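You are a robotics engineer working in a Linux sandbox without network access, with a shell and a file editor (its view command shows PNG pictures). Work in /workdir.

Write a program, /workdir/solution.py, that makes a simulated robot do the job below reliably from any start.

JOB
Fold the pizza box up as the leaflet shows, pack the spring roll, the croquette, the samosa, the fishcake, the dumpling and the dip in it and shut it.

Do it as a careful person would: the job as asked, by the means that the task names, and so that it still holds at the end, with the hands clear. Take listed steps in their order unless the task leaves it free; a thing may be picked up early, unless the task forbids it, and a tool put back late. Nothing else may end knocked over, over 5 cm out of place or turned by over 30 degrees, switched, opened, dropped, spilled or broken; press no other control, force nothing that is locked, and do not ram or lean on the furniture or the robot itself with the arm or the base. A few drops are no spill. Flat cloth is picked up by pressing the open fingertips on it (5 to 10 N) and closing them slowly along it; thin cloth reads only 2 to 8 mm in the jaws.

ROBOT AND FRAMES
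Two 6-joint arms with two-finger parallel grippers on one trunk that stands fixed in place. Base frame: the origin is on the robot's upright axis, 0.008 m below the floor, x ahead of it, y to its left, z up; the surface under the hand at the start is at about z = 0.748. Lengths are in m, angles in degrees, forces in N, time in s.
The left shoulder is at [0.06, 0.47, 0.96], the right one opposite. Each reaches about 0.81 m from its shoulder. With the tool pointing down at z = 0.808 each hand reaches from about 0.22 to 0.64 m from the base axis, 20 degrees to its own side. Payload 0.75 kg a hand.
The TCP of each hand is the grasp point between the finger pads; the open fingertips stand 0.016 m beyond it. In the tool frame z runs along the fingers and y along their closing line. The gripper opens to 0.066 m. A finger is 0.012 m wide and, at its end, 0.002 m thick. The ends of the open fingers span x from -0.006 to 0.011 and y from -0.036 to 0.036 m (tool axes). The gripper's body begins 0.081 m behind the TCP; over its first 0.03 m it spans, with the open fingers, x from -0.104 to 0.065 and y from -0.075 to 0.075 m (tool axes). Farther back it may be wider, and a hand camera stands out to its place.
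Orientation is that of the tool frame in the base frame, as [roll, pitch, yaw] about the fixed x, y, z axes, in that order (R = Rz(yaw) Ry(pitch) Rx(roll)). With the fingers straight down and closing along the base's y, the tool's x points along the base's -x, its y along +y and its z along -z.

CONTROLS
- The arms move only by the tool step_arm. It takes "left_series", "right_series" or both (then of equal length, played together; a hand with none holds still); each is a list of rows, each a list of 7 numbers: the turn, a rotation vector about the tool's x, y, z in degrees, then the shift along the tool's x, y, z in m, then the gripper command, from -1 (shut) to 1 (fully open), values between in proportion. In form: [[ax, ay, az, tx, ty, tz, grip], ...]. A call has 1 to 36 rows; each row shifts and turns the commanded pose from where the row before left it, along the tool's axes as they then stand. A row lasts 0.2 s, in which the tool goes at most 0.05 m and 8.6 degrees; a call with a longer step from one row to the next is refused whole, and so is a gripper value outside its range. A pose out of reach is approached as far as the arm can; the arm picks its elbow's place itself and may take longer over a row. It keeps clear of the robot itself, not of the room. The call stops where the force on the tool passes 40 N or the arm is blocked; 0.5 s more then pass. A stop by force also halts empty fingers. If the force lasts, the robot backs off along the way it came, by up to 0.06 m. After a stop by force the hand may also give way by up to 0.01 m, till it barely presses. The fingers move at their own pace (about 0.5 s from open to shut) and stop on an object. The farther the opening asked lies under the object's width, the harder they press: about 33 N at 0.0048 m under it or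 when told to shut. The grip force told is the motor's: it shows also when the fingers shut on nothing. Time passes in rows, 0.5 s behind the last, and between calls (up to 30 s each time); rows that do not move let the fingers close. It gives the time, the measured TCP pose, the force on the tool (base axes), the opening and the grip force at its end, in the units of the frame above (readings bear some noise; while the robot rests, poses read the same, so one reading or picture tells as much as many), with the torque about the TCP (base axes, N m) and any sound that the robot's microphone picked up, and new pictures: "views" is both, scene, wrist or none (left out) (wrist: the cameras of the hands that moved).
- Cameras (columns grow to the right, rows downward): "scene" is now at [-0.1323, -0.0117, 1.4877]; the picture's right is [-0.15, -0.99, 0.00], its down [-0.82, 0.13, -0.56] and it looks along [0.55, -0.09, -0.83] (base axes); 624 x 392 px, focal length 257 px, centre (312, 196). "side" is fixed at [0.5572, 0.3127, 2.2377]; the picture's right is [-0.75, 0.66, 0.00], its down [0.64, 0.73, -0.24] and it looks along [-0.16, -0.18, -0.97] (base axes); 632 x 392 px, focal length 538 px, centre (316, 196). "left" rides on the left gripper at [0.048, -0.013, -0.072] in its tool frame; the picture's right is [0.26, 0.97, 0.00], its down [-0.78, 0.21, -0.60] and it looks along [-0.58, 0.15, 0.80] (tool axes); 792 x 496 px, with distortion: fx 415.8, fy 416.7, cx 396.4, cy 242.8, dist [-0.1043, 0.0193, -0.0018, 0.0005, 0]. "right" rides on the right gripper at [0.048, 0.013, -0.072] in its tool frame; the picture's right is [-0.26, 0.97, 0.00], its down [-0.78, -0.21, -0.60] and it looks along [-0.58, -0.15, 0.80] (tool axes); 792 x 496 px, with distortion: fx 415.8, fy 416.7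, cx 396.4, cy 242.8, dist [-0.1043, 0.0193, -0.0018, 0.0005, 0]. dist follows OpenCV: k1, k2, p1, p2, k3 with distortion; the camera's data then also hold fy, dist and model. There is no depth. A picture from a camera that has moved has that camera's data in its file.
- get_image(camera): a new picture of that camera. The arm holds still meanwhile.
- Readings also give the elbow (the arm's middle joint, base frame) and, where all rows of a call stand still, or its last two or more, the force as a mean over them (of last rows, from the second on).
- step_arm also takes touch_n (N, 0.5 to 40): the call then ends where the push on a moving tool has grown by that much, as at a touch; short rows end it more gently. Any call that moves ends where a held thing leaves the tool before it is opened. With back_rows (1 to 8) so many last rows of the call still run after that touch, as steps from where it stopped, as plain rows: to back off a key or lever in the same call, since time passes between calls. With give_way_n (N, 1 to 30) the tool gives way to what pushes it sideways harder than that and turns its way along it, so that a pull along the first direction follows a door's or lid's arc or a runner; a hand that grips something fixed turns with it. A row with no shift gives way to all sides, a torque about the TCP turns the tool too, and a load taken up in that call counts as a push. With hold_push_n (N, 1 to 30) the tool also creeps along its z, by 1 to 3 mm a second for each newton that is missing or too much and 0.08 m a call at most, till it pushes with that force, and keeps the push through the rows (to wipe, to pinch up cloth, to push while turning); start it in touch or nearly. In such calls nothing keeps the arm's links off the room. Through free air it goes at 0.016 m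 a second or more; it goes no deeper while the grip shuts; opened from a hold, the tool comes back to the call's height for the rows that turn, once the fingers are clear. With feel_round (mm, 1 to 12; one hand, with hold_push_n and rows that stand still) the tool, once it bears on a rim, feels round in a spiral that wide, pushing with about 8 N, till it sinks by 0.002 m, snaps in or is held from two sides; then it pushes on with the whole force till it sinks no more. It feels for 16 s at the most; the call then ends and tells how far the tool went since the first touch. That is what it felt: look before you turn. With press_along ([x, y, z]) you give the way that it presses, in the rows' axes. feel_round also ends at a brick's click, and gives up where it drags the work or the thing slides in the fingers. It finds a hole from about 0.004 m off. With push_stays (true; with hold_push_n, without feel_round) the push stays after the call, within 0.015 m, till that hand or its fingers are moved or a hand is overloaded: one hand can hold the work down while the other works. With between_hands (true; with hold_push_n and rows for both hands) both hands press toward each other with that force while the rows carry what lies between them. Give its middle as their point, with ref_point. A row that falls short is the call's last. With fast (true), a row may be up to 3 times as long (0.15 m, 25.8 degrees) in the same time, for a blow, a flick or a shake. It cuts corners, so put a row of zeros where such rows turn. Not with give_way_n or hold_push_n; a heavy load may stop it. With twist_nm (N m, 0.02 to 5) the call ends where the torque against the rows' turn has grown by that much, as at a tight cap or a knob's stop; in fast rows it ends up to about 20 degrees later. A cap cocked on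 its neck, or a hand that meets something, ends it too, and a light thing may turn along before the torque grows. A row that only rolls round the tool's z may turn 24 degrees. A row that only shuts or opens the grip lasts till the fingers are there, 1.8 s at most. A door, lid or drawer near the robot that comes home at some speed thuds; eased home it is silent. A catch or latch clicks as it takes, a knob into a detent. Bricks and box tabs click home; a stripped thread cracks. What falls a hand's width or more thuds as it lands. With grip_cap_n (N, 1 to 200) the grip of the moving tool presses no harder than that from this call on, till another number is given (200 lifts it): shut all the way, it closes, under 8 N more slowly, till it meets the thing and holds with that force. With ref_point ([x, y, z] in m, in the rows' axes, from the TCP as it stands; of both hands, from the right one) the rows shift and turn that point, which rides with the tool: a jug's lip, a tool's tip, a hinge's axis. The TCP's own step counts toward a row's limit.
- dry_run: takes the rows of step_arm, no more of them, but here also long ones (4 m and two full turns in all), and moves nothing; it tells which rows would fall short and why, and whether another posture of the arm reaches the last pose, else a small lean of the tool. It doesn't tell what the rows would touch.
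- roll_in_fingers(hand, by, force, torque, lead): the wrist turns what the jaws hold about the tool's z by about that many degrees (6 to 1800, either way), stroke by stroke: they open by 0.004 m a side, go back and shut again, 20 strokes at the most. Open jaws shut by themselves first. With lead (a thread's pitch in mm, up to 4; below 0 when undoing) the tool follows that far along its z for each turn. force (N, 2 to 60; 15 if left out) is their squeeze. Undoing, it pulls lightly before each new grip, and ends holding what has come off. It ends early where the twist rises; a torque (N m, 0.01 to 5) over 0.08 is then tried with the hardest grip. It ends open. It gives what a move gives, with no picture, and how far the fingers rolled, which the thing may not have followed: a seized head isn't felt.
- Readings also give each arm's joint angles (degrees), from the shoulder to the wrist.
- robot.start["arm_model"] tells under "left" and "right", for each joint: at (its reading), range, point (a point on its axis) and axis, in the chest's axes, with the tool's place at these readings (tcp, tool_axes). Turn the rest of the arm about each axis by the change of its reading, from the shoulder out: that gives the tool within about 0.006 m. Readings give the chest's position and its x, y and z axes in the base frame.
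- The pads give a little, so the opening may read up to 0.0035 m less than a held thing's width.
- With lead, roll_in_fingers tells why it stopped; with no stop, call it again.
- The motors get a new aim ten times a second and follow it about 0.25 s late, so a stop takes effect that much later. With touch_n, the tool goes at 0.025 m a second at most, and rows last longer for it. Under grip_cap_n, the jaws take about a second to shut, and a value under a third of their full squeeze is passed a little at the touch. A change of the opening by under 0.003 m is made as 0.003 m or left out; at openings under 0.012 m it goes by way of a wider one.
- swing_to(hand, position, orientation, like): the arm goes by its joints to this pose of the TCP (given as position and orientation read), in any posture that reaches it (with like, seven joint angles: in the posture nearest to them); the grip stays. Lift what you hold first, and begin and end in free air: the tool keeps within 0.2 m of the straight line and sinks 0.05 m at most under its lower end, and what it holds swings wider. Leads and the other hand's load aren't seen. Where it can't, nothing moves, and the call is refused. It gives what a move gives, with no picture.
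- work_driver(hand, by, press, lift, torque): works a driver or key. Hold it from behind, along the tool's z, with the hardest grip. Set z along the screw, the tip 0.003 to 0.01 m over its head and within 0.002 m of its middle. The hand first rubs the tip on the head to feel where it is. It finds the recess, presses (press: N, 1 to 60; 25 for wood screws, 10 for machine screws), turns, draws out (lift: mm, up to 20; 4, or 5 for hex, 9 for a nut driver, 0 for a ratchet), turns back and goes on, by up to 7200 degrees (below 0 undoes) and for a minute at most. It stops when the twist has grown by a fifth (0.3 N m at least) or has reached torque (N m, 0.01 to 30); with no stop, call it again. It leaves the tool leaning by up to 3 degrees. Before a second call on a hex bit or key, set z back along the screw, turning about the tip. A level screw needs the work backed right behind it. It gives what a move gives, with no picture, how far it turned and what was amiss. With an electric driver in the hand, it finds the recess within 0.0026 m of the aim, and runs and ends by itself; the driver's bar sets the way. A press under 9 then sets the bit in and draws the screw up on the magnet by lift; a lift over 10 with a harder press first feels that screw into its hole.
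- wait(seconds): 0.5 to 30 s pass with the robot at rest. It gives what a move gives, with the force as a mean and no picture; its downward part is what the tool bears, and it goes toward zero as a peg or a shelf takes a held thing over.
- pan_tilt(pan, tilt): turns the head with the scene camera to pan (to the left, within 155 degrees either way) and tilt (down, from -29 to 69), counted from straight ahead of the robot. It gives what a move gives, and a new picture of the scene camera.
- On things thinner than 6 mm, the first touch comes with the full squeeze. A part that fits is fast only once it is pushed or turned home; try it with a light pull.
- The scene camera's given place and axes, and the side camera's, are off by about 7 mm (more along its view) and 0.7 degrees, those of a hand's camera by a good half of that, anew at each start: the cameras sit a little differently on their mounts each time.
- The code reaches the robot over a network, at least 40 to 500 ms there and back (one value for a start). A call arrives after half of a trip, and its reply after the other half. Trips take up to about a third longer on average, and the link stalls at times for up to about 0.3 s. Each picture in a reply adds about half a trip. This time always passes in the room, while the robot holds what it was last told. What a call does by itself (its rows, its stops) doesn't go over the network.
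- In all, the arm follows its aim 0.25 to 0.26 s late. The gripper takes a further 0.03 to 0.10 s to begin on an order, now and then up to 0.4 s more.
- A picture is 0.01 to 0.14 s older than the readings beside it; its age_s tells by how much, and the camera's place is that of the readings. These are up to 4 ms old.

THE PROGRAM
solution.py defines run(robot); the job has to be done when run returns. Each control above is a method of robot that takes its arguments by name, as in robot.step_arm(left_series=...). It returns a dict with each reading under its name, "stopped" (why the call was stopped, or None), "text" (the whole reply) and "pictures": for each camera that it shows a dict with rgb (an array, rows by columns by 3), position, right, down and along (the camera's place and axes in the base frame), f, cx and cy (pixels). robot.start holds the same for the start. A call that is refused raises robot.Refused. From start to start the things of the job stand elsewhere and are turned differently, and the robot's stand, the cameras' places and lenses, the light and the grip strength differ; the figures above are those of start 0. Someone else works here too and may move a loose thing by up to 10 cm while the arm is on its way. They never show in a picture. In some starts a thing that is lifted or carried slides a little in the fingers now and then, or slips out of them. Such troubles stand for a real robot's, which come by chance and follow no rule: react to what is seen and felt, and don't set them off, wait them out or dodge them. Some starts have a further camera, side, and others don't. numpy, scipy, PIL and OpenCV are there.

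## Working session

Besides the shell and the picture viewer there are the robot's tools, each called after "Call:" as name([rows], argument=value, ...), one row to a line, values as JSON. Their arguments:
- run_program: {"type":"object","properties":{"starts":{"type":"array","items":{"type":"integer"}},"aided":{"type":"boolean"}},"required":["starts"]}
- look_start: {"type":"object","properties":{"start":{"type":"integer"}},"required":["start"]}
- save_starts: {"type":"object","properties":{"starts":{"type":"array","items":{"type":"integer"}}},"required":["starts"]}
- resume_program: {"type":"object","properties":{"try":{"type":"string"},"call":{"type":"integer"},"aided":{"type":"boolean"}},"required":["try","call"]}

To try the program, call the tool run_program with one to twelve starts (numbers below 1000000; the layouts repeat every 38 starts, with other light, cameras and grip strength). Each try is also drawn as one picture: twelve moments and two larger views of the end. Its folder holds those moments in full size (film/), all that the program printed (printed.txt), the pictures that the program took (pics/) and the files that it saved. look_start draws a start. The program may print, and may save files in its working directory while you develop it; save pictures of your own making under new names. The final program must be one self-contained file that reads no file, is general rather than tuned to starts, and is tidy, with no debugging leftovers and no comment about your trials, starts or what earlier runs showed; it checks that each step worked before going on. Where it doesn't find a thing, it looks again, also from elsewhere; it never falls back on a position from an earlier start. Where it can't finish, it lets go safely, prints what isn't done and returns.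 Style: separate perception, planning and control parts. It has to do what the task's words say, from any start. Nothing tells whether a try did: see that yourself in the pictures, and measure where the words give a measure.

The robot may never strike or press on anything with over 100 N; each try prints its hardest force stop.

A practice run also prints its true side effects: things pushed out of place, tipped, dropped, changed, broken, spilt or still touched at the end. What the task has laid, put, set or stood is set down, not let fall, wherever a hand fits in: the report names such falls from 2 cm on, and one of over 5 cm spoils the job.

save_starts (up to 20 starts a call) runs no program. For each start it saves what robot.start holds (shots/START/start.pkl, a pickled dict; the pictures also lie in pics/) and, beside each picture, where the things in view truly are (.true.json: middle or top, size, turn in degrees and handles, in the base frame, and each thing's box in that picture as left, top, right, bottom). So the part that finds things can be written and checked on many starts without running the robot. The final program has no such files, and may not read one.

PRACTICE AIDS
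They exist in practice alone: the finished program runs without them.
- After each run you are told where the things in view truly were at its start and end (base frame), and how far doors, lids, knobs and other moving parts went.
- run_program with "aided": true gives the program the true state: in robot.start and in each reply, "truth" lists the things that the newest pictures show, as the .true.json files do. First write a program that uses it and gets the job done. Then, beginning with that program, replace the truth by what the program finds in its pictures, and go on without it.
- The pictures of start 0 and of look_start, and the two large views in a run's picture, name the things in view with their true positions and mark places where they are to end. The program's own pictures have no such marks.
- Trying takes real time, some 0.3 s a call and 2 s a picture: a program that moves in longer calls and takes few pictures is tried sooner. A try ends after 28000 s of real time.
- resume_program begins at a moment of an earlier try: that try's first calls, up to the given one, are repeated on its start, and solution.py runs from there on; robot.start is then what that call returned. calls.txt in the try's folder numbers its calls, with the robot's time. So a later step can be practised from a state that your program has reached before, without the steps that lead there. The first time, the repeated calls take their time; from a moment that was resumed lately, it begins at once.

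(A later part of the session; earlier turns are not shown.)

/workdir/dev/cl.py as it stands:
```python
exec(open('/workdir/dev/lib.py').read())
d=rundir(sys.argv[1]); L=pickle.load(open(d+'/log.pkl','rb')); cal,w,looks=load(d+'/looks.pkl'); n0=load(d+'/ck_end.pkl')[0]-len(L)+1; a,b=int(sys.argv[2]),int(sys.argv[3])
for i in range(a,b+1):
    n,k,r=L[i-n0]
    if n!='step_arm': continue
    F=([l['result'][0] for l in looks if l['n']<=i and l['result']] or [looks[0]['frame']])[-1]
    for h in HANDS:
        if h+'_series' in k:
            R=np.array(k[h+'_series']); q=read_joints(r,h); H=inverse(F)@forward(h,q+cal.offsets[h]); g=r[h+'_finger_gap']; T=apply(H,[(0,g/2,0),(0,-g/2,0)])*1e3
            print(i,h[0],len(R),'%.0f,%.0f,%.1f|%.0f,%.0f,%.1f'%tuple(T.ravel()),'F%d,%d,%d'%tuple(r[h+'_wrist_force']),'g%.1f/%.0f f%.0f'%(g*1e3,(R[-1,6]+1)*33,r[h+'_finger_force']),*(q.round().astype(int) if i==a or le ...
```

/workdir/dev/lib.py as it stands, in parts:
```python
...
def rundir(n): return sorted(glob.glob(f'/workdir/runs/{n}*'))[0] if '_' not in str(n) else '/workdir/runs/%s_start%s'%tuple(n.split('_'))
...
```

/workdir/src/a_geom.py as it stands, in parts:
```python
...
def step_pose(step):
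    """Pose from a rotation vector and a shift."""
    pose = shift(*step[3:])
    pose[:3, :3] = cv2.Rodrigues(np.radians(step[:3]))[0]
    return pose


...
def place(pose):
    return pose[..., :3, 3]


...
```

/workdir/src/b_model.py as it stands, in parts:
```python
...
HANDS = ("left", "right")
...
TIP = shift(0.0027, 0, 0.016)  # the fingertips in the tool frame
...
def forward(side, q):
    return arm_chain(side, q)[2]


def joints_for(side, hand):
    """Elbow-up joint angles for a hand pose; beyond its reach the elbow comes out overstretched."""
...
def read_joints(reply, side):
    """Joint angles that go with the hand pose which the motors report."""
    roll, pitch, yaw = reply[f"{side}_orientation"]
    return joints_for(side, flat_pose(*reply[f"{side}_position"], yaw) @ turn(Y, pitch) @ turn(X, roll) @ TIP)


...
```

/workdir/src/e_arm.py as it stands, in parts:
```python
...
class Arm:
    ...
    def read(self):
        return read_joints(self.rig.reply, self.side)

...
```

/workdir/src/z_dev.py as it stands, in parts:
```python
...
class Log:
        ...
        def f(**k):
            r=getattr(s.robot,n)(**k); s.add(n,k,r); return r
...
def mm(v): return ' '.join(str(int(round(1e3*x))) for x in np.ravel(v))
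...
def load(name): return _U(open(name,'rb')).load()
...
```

View /tmp/m.png

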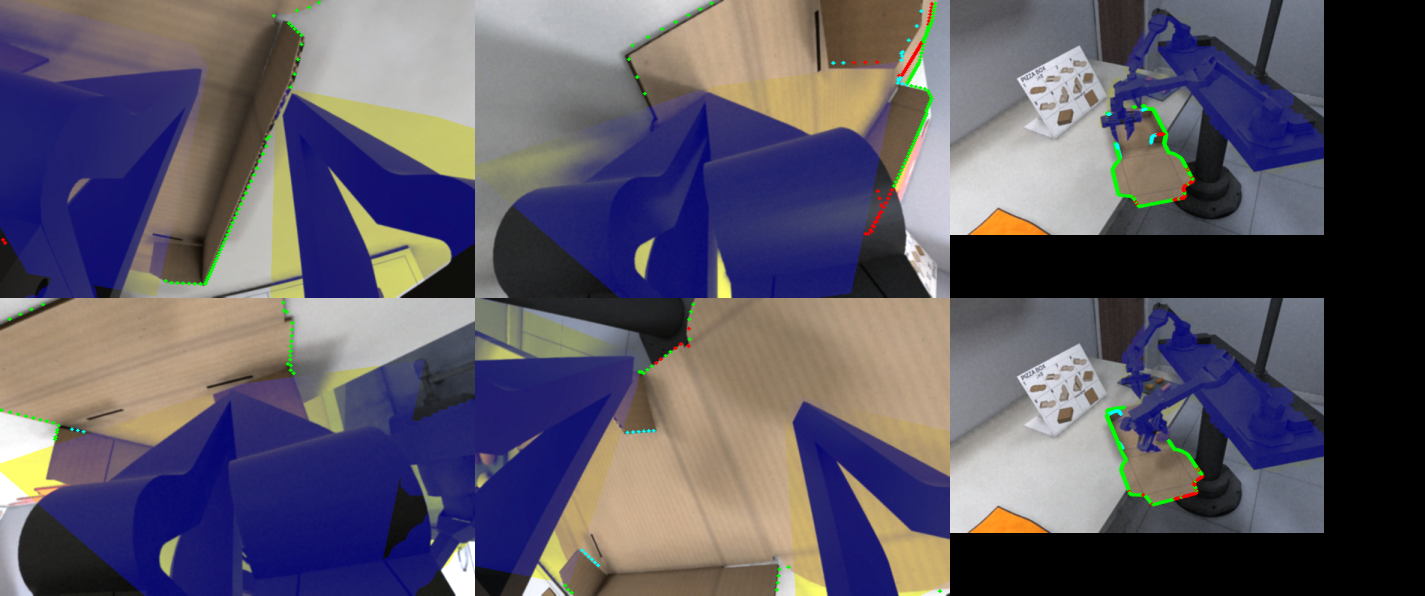

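```bash
cd /workdir && python3 dev/cl.py 081_15 647 672 q | grep " l "; python3 - <<'E'
exec(open('/workdir/dev/lib.py').read())
d=rundir('081_15'); L=pickle.load(open(d+'/log.pkl','rb'))
n,k,r=L[678]; print(np.array(k['left_series']).round(3)[:12]); print({a:b for a,b in r.items() if 'left' in a or a in('stopped',)})
for i,(n,k,r) in enumerate(L):
    ex=[a for a in r if a not in L[1][2] and a not in ('truth','pictures','heard')]
    if ex and n=='step_arm' and 500<i<700: print(i,{a:r[a] for a in ex if 'mean' not in a} or '',end='')
E
```

```text
647 l 4 151,135,124.5|117,137,118.7 F-8,2,0 g34.7/35 f0 -11 54 40 -1 75 83 
648 l 1 156,146,139.7|122,147,132.4 F12,-1,0 g34.7/35 f0 -10 51 43 -2 72 83 
649 l 1 154,137,177.2|120,138,167.9 F11,-1,1 g34.7/35 f0 -10 46 46 -1 71 83 
650 l 1 147,137,228.1|114,138,215.6 F11,-3,1 g34.7/35 f0 -11 38 53 -1 66 83 
651 l 2 124,148,303.5|94,149,286.2 F8,-1,2 g34.7/35 f0 -10 24 65 -2 59 83 
652 l 4 107,149,293.6|107,149,293.6 F1,0,-1 g0.0/0 f7 -10 24 65 -2 59 83 
653 l 3 107,149,293.6|107,149,293.6 F1,-1,-2 g0.0/0 f7 -10 24 65 -2 59 83 
654 l 2 97,153,296.6|97,153,296.6 F8,-1,0 g0.0/0 f7 -10 23 66 -2 61 83 
655 l 3 71,159,310.4|71,159,310.4 F7,-1,1 g0.0/0 f6 -9 18 71 -2 63 83 
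662 l 28 -40,243,81.4|-74,200,118.5 F9,1,-2 g65.9/66 f0 3 46 68 -15 99 49 
[[-0.738  1.067  2.554 -0.014  0.01   0.011  0.061]
 [-0.073  1.013  1.329 -0.009  0.012  0.013  0.061]
 [-0.058  1.014  1.33  -0.008  0.011  0.013  0.061]
 [-0.043  1.017  1.336 -0.008  0.011  0.014  0.061]
 [-0.029  1.02   1.342 -0.007  0.011  0.015  0.061]
 [-0.014  1.023  1.347 -0.007  0.011  0.015  0.061]
 [-0.285  0.831  1.415 -0.006  0.009  0.013  0.061]
 [-2.735 -0.767  1.922 -0.007  0.002 -0.013  0.061]
 [-2.742 -0.735  1.912 -0.007  0.002 -0.013  0.061]
 [-2.748 -0.704  1.901 -0.007  0.003 -0.013  0.061]
 [-2.755 -0.674  1.888 -0.007  0.003 -0.013  0.061]
 [-2.761 -0.643  1.875 -0.007  0.003 -0.013  0.061]]
{'stopped': 'stopped in row 9 (left hand): the force on the tool passed its limit at 40 N (the readings are from after the stop); the commanded pose is now the measured one', 'left_position': [0.5209, 0.4292, 0.753], 'left_orientation': [-143.9, -9.5, 121.6], 'left_wrist_force': [8.8, -1.2, 5.4], 'left_moment': [0.0, -0.06, -0.06], 'left_finger_gap': 0.03, 'left_finger_force': 0.1, 'left_joint angles': [0.2, 65.9, 0.0, 46.8, 11.6, 102.7, -56.2], 'left_elbow': [0.3579, 0.469, 1.0279], "left joints allow a turn about the tool's z of": [120.0, -230.0], 'stopped in row 9 (left hand)': 'the force on the tool passed its limit at 40 N (the readings are from after the stop); the commanded pose is now the measured one'}
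504 {"left joints allow a turn about the tool's z of": [220.0, -130.0]}509 {"left joints allow a turn about the tool's z of": [220.0, -130.0]}510 {"left joints allow a turn about the tool's z of": [220.0, -130.0]}511 {"left joints allow a turn about the tool's z of": [220.0, -130.0]}512 {"left joints allow a turn about the tool's z of": [220.0, -120.0]}513 {"left joints allow a turn about the tool's z of": [220.0, -120.0]}514 {"left joints allow a turn about the tool's z of": [220.0, -120.0]}515 {"left joints allow a turn about the tool's z of": [70.0, -280.0]}520 {"left joints allow a turn about the tool's z of": [130.0, -210.0]}521 {"left joints allow a turn about the tool's z of": [130.0, -210.0]}522 {"left joints allow a turn about the tool's z of": [130.0, -210.0]}528 531 {"left joints allow a turn about the tool's z of": [230.0, -110.0]}536 {"left joints allow a turn about the tool's z of": [230.0, -110.0]}537 {"left joints allow a turn about the tool's z of": [230.0, -110.0]}538 {"left joints allow a turn about the tool's z of": [230.0, -110.0]}539 {"left joints allow a turn about the tool's z of": [230.0, -110.0]}540 {"left joints allow a turn about the tool's z of": [230.0, -110.0]}541 {"left joints allow a turn about the tool's z of": [230.0, -110.0]}542 {"left joints allow a turn about the tool's z of": [300.0, -50.0]}543 {"left joints allow a turn about the tool's z of": [300.0, -50.0]}544 {"left joints allow a turn about the tool's z of": [300.0, -50.0]}545 {"left joints allow a turn about the tool's z of": [300.0, -50.0]}546 {"left joints allow a turn about the tool's z of": [300.0, -50.0]}547 {"left joints allow a turn about the tool's z of": [290.0, -50.0]}548 {"left joints allow a turn about the tool's z of": [300.0, -50.0]}553 {"left joints allow a turn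 about the tool's z of": [120.0, -220.0]}562 565 {"left joints allow a turn about the tool's z of": [90.0, -250.0]}570 {"left joints allow a turn about the tool's z of": [90.0, -250.0]}571 {"left joints allow a turn about the tool's z of": [90.0, -250.0]}572 {"left joints allow a turn about the tool's z of": [90.0, -250.0]}573 {"left joints allow a turn about the tool's z of": [90.0, -250.0]}574 {"left joints allow a turn about the tool's z of": [90.0, -250.0]}575 {"left joints allow a turn about the tool's z of": [90.0, -250.0]}576 {"left joints allow a turn about the tool's z of": [90.0, -250.0]}577 {"left joints allow a turn about the tool's z of": [90.0, -250.0]}578 {"left joints allow a turn about the tool's z of": [90.0, -250.0]}580 585 {"left joints allow a turn about the tool's z of": [120.0, -220.0]}602 605 {"left joints allow a turn about the tool's z of": [90.0, -260.0]}610 {"left joints allow a turn about the tool's z of": [90.0, -250.0]}611 {"left joints allow a turn about the tool's z of": [90.0, -250.0]}612 {"left joints allow a turn about the tool's z of": [90.0, -250.0]}613 {"left joints allow a turn about the tool's z of": [90.0, -250.0]}614 {"left joints allow a turn about the tool's z of": [90.0, -250.0]}615 {"left joints allow a turn about the tool's z of": [90.0, -250.0]}616 {"left joints allow a turn about the tool's z of": [90.0, -250.0]}617 {"left joints allow a turn about the tool's z of": [90.0, -250.0]}618 {"left joints allow a turn about the tool's z of": [90.0, -250.0]}620 626 {"left joints allow a turn about the tool's z of": [120.0, -220.0]}639 642 {"left joints allow a turn about the tool's z of": [90.0, -260.0]}647 {"left joints allow a turn about the tool's z of": [90.0, -250.0]}648 {"left joints allow a turn about the tool's z of": [90.0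, -250.0]}649 {"left joints allow a turn about the tool's z of": [90.0, -250.0]}650 {"left joints allow a turn about the tool's z of": [90.0, -250.0]}651 {"left joints allow a turn about the tool's z of": [90.0, -250.0]}652 {"left joints allow a turn about the tool's z of": [90.0, -250.0]}653 {"left joints allow a turn about the tool's z of": [90.0, -250.0]}654 {"left joints allow a turn about the tool's z of": [90.0, -250.0]}655 {"left joints allow a turn about the tool's z of": [90.0, -250.0]}657 662 {"left joints allow a turn about the tool's z of": [120.0, -220.0]}675 678 {"left joints allow a turn about the tool's z of": [120.0, -230.0], 'stops so far': '1, the hardest at 40 N', 'stopped in row 9 (left hand)': 'the force on the tool passed its limit at 40 N (the readings are from after the stop); the commanded pose is now the measured one'}679 {"left joints allow a turn about the tool's z of": [110.0, -230.0], 'stops so far': '1, the hardest at 40 N'}680 {"left joints allow a turn about the tool's z of": [120.0, -230.0], 'stops so far': '1, the hardest at 40 N'}681 {'stops so far': '1, the hardest at 40 N'}682 {'stops so far': '1, the hardest at 40 N'}683 {'stops so far': '1, the hardest at 40 N'}684 {'stops so far': '1, the hardest at 40 N'}687 {'stops so far': '1, the hardest at 40 N'}688 {"left joints allow a turn about the tool's z of": [130.0, -220.0], 'stops so far': '1, the hardest at 40 N'}693 {'stops so far': '1, the hardest at 40 N'}698 {'stops so far': '1, the hardest at 40 N'}699 {'stops so far': '1, the hardest at 40 N'}
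```

```bash
cd /workdir && cat > /tmp/a.py <<'E'
exec(open('/workdir/dev/lib.py').read())
out=[]
for d in sorted(glob.glob('/workdir/runs/0[5-8]*')):
    try: L=pickle.load(open(d+'/log.pkl','rb'))
    except Exception: continue
    for h in HANDS:
        Q=np.array([r[h+'_joint angles'] for n,k,r in L if h+'_joint angles' in r])
        if Q[:,3].min()<43: out.append('%s%s:%.0f(q2 %.0f)'%(d[14:].replace('start',''),h[0],Q[:,3].min(),Q[Q[:,3].argmin(),1]))
print(*out)
L=pickle.load(open(rundir('081_15')+'/log.pkl','rb'))
h='left'; n0,job=load(rundir('081_15')+'/ck_1.pkl'); C=job.arms[h].command
for i in range(n0+1,716):
    n,k,r=L[i]
    if n=='step_arm' and h+'_series' in k:
        for row in k[h+'_series']: C=C@step_pose(np.array(row[:6]))
        if 560<i<652: print(i,joints_for(h,C@TIP)[:3].round(1),read_joints(r,h)[:3].round(1))
E
python3 /tmp/a.py; grep -n -A3 "^57[12]\b" runs/081_start15/calls.txt | cut -c1-300 | head
```

```text
056_8r:16(q2 66) 057_10l:41(q2 56) 057_10r:34(q2 57) 057_15l:35(q2 57) 057_6l:36(q2 56) 057_6r:40(q2 54) 058_10l:41(q2 57) 058_10r:36(q2 56) 058_23l:39(q2 62) 058_23r:40(q2 57) 070_23r:38(q2 60) 071_23r:33(q2 60) 075_23r:38(q2 66) 076_23r:28(q2 49) 078_23r:36(q2 59) 079_23r:34(q2 48) 080_2l:36(q2 58) 080_2r:36(q2 58) 080_34l:24(q2 43) 080_34r:36(q2 59) 080_5l:40(q2 65) 080_5r:32(q2 58) 080_9l:38(q2 54) 080_9r:39(q2 57) 081_0l:36(q2 58) 081_0r:36(q2 54) 081_1l:33(q2 60) 081_1r:33(q2 59) 081_15l:34(q2 57) 081_20l:42(q2 57) 081_20r:43(q2 56) 081_34l:24(q2 43) 081_34r:36(q2 58) 081_7l:33(q2 51) 081_7r:34(q2 50)
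565 [-11.3  58.4  37.3] [-10.3  52.6  50. ]
570 [-11.   62.8  38.3] [-10.2  57.   48.2]
571 [-11.5  66.5  32.4] [-10.4  60.3  42.9]
572 [-11.7  67.5  31.5] [-10.6  61.7  42.4]
573 [-11.7  66.6  31.1] [-10.8  62.2  43. ]
574 [-11.1  64.9  30.1] [-10.8  60.7  43.3]
575 [-11.1  64.9  30.1] [-10.8  60.2  42.9]
576 [-11.1  64.9  30.1] [-10.8  60.2  42.9]
577 [-11.1  62.6  28.8] [-10.8  57.4  43.3]
578 [-11.1  60.6  25.1] [-10.6  53.4  43.8]
585 [  2.5 -29.1 113.5] [  8.4 -34.1 121.8]
605 [-11.7  63.3  28.6] [-10.6  57.1  42.4]
610 [-10.8  69.8  23. ] [-10.6  62.8  38.1]
611 [-10.5  69.8  18.8] [-10.1  62.   38.7]
612 [-11.2  69.8  14.9] [-10.2  59.9  38.9]
613 [-11.4  69.4  11.6] [-10.5  57.2  39.6]
614 [-11.1  64.9  16.1] [-10.5  54.6  40.5]
615 [-11.1  64.9  16.1] [-10.5  54.2  41.1]
616 [-11.1  64.9  16.1] [-10.5  54.2  41.1]
617 [-11.1  63.4  17.7] [-10.5  53.6  41.2]
618 [-11.1  58.3  22.9] [-10.5  49.4  43.8]
626 [  2.4 -12.   97.7] [  6.2 -16.4 106.4]
642 [-11.6  69.8  12.9] [-10.7  59.   38.7]
647 [-11.1  66.1  15. ] [-10.7  54.   39.9]
648 [-10.4  60.7  20.4] [-9.6 51.4 42.6]
649 [-11.7  54.   27.2] [-10.5  46.3  45.6]
650 [-11.3  44.9  36.3] [-10.6  37.8  53.1]
651 [-10.7  30.   51.4] [-9.9 24.2 64.8]
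571:571 1065.6 s step_arm
572:572 1066.5 s step_arm
573-573 1067.4 s step_arm
574-574 1068.4 s step_arm
575-575 1070.7 s step_arm
```

```bash
cd /workdir && cat > dev/cmd.py <<'E'
exec(open('/workdir/dev/lib.py').read())
# cmd.py RUN ck hand a b : integrated command against reading
d=rundir(sys.argv[1]); L=pickle.load(open(d+'/log.pkl','rb')); o=load(d+'/ck_end.pkl')[0]-len(L)+1
h=sys.argv[3]; n0,job=load(d+'/ck_%s.pkl'%sys.argv[2]); C=job.arms[h].command; print('trim',job.arms[h].trim)
for i in range(n0+1,int(sys.argv[5])+1):
    n,k,r=L[i-o]
    if n=='step_arm' and h+'_series' in k:
        for row in k[h+'_series']: C=C@step_pose(np.array(row[:6]))
        q=read_joints(r,h)
        if i>=int(sys.argv[4]): print(i,len(k[h+'_series']),*q.round().astype(int),'|',*(joints_for(h,C@TIP)-q).round(1),'|',mm(place(C@TIP)-place(forward(h,q))))
E
python3 dev/cmd.py 081_15 1 left 407 565 | awk 'NR%3==0 || $1>530'; python3 - <<'E'
exec(open('/workdir/dev/lib.py').read())
from collections import Counter
c=Counter(); ex={}
for d in sorted(glob.glob('/workdir/runs/0[7-8]*')):
    try: L=pickle.load(open(d+'/log.pkl','rb'))
    except Exception: continue
    for i,(n,k,r) in enumerate(L):
        for a in r:
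            if a not in L[0][2] and 'allow' not in a and 'stop' not in a and 'mean' not in a: b=re.sub(r'\d+','N',a); c[b]+=1; ex[b]=(d[14:],i,str(r[a])[:170])
for b in c: print(b,c[b],ex[b])
E
```

```text
trim [-0.449  3.964 -6.69   2.771  6.491 -2.803]
412 2 -41 52 53 2 73 0 | 0.5 5.6 -11.7 -1.0 8.8 1.2 | 8 -5 4
415 1 -41 58 50 -1 70 3 | 0.4 4.5 -10.0 -0.8 8.1 0.7 | 5 -3 5
418 1 -41 57 51 -2 70 5 | 0.4 3.4 -10.1 -0.5 8.1 0.0 | 9 -5 16
421 7 -22 33 99 -4 44 117 | 0.5 1.2 -3.8 1.5 6.6 -0.6 | 1 7 5
424 1 -22 30 104 -2 43 116 | -1.1 3.4 -2.2 1.4 7.7 -1.4 | -24 6 -16
427 3 -22 24 108 -2 49 117 | -0.1 0.3 -4.4 0.6 6.6 -0.8 | 5 -2 15
450 4 -43 27 118 1 38 95 | 0.5 -0.5 -2.9 -0.9 7.2 1.1 | -1 2 14
453 1 -42 23 117 -1 38 97 | -0.2 -0.2 -4.6 -1.1 7.4 0.9 | 2 -9 17
460 11 -37 30 103 -2 46 9 | -0.1 0.8 -4.7 -0.4 7.0 0.9 | 3 -5 13
470 17 7 -38 128 -17 80 50 | -6.2 5.2 -8.4 3.6 4.1 -7.5 | 15 -10 24
487 1 -43 58 49 -1 72 -86 | 0.5 4.8 -10.5 -0.7 8.3 -0.3 | 5 -3 5
490 1 -43 59 48 -1 72 -86 | -0.2 3.1 -10.1 -0.8 8.4 0.3 | 2 -9 20
497 10 -39 51 64 -1 64 11 | -0.2 1.6 -7.3 -0.6 6.8 -0.4 | 6 -10 21
504 21 -5 41 73 -4 65 -44 | -0.8 2.5 -6.0 2.1 6.5 -2.4 | 3 -1 6
511 1 -6 43 79 -2 57 -46 | -0.7 0.1 -4.8 2.2 6.3 -2.0 | 6 0 21
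514 4 -6 43 79 -2 57 -47 | -0.5 0.1 -4.6 2.3 6.0 -1.8 | 7 3 20
521 3 -13 44 77 -1 58 38 | -0.2 2.0 -5.8 1.6 6.2 -1.3 | 7 2 9
531 18 -20 24 104 -2 49 -61 | -0.9 0.2 -4.5 1.0 6.3 -1.2 | 5 -6 17
536 2 -21 26 103 0 50 -63 | -0.9 1.5 -5.5 0.8 6.9 -0.9 | 6 -7 12
537 3 -21 33 103 0 43 -63 | -0.7 0.6 -3.8 0.8 6.4 -0.9 | 1 -3 10
538 1 -21 31 103 -1 43 -62 | -0.1 -0.7 -3.7 0.9 6.7 -0.4 | 4 0 19
539 1 -21 31 104 -1 43 -62 | 0.0 -0.5 -3.9 1.2 6.8 -0.9 | 5 1 18
540 1 -21 31 103 -1 44 -62 | -0.5 0.7 -4.5 1.1 6.7 -1.0 | 4 -3 12
541 4 -21 31 103 -1 44 -62 | -0.5 0.7 -4.4 1.2 6.6 -0.9 | 4 -3 12
542 20 -34 33 99 0 46 -124 | -0.5 1.1 -4.6 -0.0 6.4 -0.6 | 2 -6 9
543 1 -34 34 99 0 46 -124 | -0.2 1.2 -4.4 -0.5 6.3 0.4 | 2 -5 8
544 1 -33 34 99 -1 46 -123 | -0.1 1.4 -4.0 -0.5 6.4 0.0 | -1 -2 5
545 1 -33 34 99 -1 46 -123 | -0.4 1.5 -3.7 -0.6 6.5 -0.1 | -6 -3 3
546 1 -33 34 99 -1 46 -123 | -0.7 1.7 -3.5 -0.7 6.7 -0.3 | -10 -4 1
547 3 -33 34 99 -1 46 -123 | -0.7 1.7 -3.4 -0.6 6.5 -0.2 | -9 -3 0
548 3 -35 26 101 0 51 -126 | -0.3 0.4 -4.9 -0.4 6.9 0.2 | 3 -6 18
553 29 8 -39 129 -20 78 53 | -5.7 5.2 -8.3 3.5 3.9 -7.1 | 16 -8 24
565 27 -10 53 50 -3 77 80 | -1.0 5.9 -12.7 1.7 9.0 -0.6 | 9 -6 7
taken 2859 ('081_start7', 959, '')
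heard 5 ('081_start15', 842, 'thud, thud')
the left forearm leant on something, up to N N 1 ('080_start2', 767, '')
right hand out of reach, approached as far as the arm can 1 ('080_start5', 668, 'row 4 (row 4: joint 2 at its end (1 is at the shoulder); short by 0.007 m and 1.0 degrees)')
left hand out of reach, approached as far as the arm can 1 ('081_start15', 229, "row 1 (row 1: the arm can't take that pose from this posture; short by 0.0 m and 4.0 degrees)")
```

```bash
cd /workdir && python3 dev/cl.py 081_1 300 307 q;python3 dev/cmd.py 081_1 0 left 299 307; python3 dev/cl.py 081_1 327 336; python3 dev/cl.py 081_1 356 363;  python3 dev/cl.py 081_1 154 161; python3 - <<'E'
exec(open('/workdir/dev/lib.py').read())
for d in sorted(glob.glob('/workdir/runs/08*')):
    for c in (0,1,2,6,13):
        try: n,job=load(d+'/ck_%d.pkl'%c)
        except Exception: continue
        if c: print(d[14:],c,*[' '.join('%.1f'%x for x in a.trim)+' |' for a in job.arms.values()])
E
```

```text
300 l 4 -91,-100,1.2|-156,-110,0.9 F-5,1,20 g65.3/66 f0 -41 17 134 2 30 32 
301 l 3 -91,-100,1.2|-155,-110,-0.0 F-2,0,23 g65.0/66 f0 -41 17 135 3 29 30 
302 l 3 -91,-100,1.4|-155,-110,-1.6 F-1,-1,20 g65.3/66 f0 -42 16 136 6 28 26 
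303 l 3 -92,-100,1.5|-151,-109,-1.2 F-6,-2,17 g60.3/50 f13 -42 16 136 6 28 27 
304 l 6 -92,-101,1.3|-151,-110,6.9 F-8,2,20 g59.8/50 f12 -38 18 131 -5 37 40 
305 l 6 -92,-101,1.7|-148,-110,15.5 F-7,1,20 g59.0/50 f12 -34 21 126 -12 46 49 
306 l 6 -93,-101,2.4|-145,-110,23.3 F-9,1,20 g56.4/49 f11 -30 25 120 -15 56 54 
307 l 6 -94,-103,2.9|-143,-111,31.9 F-1,1,0 g58.0/46 f0 -28 29 115 -18 65 58 stopped in row 6 (left hand): the force 
trim [0. 0. 0. 0. 0. 0.]
299 3 -44 16 137 12 26 19 | -0.3 0.2 0.4 0.3 -0.1 -0.6 | -3 2 -2
300 4 -41 17 134 2 30 32 | 0.4 1.0 -0.0 -0.3 0.0 -0.2 | -2 3 -5
301 3 -41 17 135 3 29 30 | -0.2 0.9 0.6 0.3 -0.2 -0.8 | -6 5 -6
302 3 -42 16 136 6 28 26 | -0.1 0.6 0.7 0.1 -0.3 -0.3 | -6 4 -4
303 3 -42 16 136 6 28 27 | 0.1 0.7 0.1 0.4 -0.0 -0.3 | -1 3 -4
304 6 -38 18 131 -5 37 40 | 0.6 1.0 0.0 -0.1 -0.5 0.5 | 0 4 -5
305 6 -34 21 126 -12 46 49 | 0.3 1.1 -0.1 0.5 -0.8 -0.1 | 2 3 -6
306 6 -30 25 120 -15 56 54 | 0.5 0.8 -0.1 0.5 -1.4 0.2 | 5 2 -6
307 6 -28 29 115 -18 65 58 | 0.8 1.0 -0.6 1.0 -1.6 -0.1 | 9 4 -8
327 l 3 -90,-69,5.0|-155,-69,-1.5 F-2,0,16 g65.8/66 f0 -37 13 141 12 24 33 
328 l 4 -89,-70,1.5|-154,-69,1.3 F-8,2,26 g65.0/66 f0 
329 l 3 -89,-70,1.3|-154,-69,-0.4 F-2,0,22 g65.0/66 f0 
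330 l 3 -89,-69,1.5|-155,-69,-1.7 F1,0,22 g65.8/66 f0 
331 l 3 -92,-70,1.3|-152,-69,-1.5 F-6,-1,16 g60.1/50 f13 
332 l 6 -92,-70,1.5|-151,-70,7.1 F-10,1,24 g59.3/50 f12 
333 l 6 -92,-70,1.9|-148,-70,15.6 F-10,1,24 g58.0/49 f12 
334 l 6 -92,-70,1.8|-145,-70,22.7 F-10,1,23 g56.4/48 f12 
335 l 6 -95,-70,2.7|-140,-70,29.2 F-11,0,24 g52.3/46 f11 
336 l 6 -94,-71,3.3|-141,-71,31.0 F0,-1,1 g54.6/42 f0 stopped in row 1 (left hand): the force 
356 l 3 -155,-69,0.4|-89,-68,1.5 F-1,2,14 g65.8/66 f0 -32 15 138 3 28 -134 
357 l 3 -154,-69,0.2|-89,-68,1.4 F-3,0,21 g65.5/66 f0 
358 l 3 -148,-69,0.6|-90,-68,1.5 F-5,0,20 g58.0/50 f12 
359 l 6 -146,-69,8.5|-90,-68,1.6 F-7,1,24 g56.7/48 f13 
360 l 6 -143,-69,15.9|-91,-69,1.9 F-9,3,24 g54.1/47 f12 
361 l 6 -140,-69,22.0|-93,-69,2.2 F-11,1,24 g50.7/44 f12 
362 l 6 -136,-69,27.0|-96,-69,2.5 F-12,2,26 g47.3/41 f11 
363 l 6 -126,-71,29.3|-92,-72,3.2 F-8,0,18 g42.1/37 f13 
154 l 3 149,2,0.2|83,2,1.7 F0,2,13 g65.8/66 f0 -35 37 95 0 51 35 
155 l 3 149,2,0.3|83,2,1.8 F3,1,27 g65.5/66 f0 
156 l 3 145,2,0.3|83,2,1.8 F2,1,18 g61.6/50 f12 
157 l 6 142,2,8.7|83,2,1.9 F2,0,22 g59.5/52 f13 
158 l 6 138,2,15.1|88,2,2.0 F3,1,17 g52.0/49 f6 
159 l 6 132,3,18.5|92,2,2.3 F7,0,15 g43.4/42 f6 
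160 l 6 124,3,22.7|91,3,3.4 F5,1,17 g38.2/33 f12 
161 l 6 121,3,27.2|91,3,3.8 F6,1,22 g38.2/30 f12 
080_start2 1 0.1 1.3 -0.4 0.2 0.3 0.1 | 0.0 0.0 0.0 0.0 0.0 0.0 |
080_start2 2 0.0 1.2 -0.1 0.2 0.1 -0.1 | 0.0 -0.3 0.2 0.1 -0.4 0.3 |
080_start2 6 -0.7 1.0 0.5 0.8 -0.9 -0.8 | 0.1 1.7 0.4 0.0 -0.1 -0.1 |
080_start2 13 -1.0 2.1 -0.1 -2.3 0.1 1.2 | 0.3 1.3 -0.3 -1.0 0.3 0.7 |
080_start34 1 -0.2 0.9 0.3 1.0 0.2 -0.7 | 0.0 0.0 0.0 0.0 0.0 0.0 |
080_start5 1 -0.0 0.7 -0.1 -0.3 -0.1 0.3 | 0.0 0.0 0.0 0.0 0.0 0.0 |
080_start5 2 -0.1 0.4 0.5 0.8 -0.3 -0.6 | 0.2 -0.7 0.5 -0.2 -0.4 0.5 |
080_start5 6 0.0 0.3 0.4 0.7 -0.4 -0.5 | -1.2 0.6 -0.7 0.7 -0.3 0.2 |
080_start5 13 -0.3 1.3 0.0 -0.5 0.1 -0.1 | -0.6 -0.2 0.1 1.0 -1.6 -0.1 |
080_start9 1 0.1 0.9 0.2 0.8 -0.2 -0.4 | 0.0 0.0 0.0 0.0 0.0 0.0 |
080_start9 2 -0.0 0.8 0.6 0.5 -0.2 -0.1 | 0.1 0.1 0.1 0.6 -0.4 -0.4 |
080_start9 6 0.0 -0.1 1.2 1.1 -1.0 -0.6 | -0.2 1.3 0.0 0.1 -0.1 0.1 |
080_start9 13 -0.5 2.0 0.9 -1.0 -0.5 -0.3 | -0.2 1.1 0.3 0.0 -0.4 -0.0 |
081_start0 1 -0.2 -1.0 0.4 0.3 0.4 -0.7 | 0.0 0.0 0.0 0.0 0.0 0.0 |
081_start0 2 0.0 -1.0 0.5 -0.1 0.3 -0.4 | 0.0 0.4 -0.5 0.3 -0.0 -0.2 |
081_start1 1 -0.0 -0.3 -0.1 0.0 0.3 -0.2 | 0.0 0.0 0.0 0.0 0.0 0.0 |
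081_start1 2 -0.2 -0.1 -0.1 -0.2 0.0 -0.1 | 0.0 0.0 0.0 0.0 0.0 0.0 |
081_start15 1 -0.4 4.0 -6.7 2.8 6.5 -2.8 | 0.0 0.0 0.0 0.0 0.0 0.0 |
081_start15 2 -0.1 -0.4 0.6 -0.2 -0.1 0.4 | 0.1 1.2 -0.4 -1.3 0.4 0.2 |
081_start34 1 -0.1 -0.1 -0.1 -0.5 -0.2 0.3 | 0.0 0.0 0.0 0.0 0.0 0.0 |
081_start34 2 0.2 0.4 -0.3 -0.4 -0.0 0.2 | -0.1 0.4 -0.1 0.6 -0.4 -0.5 |
081_start7 1 -0.0 -0.6 0.6 0.0 -0.1 -0.2 | 0.0 0.0 0.0 0.0 0.0 0.0 |
081_start7 2 0.2 -1.1 0.9 -0.3 -0.4 0.1 | -0.0 0.4 -0.7 0.1 -0.0 -0.0 |
```

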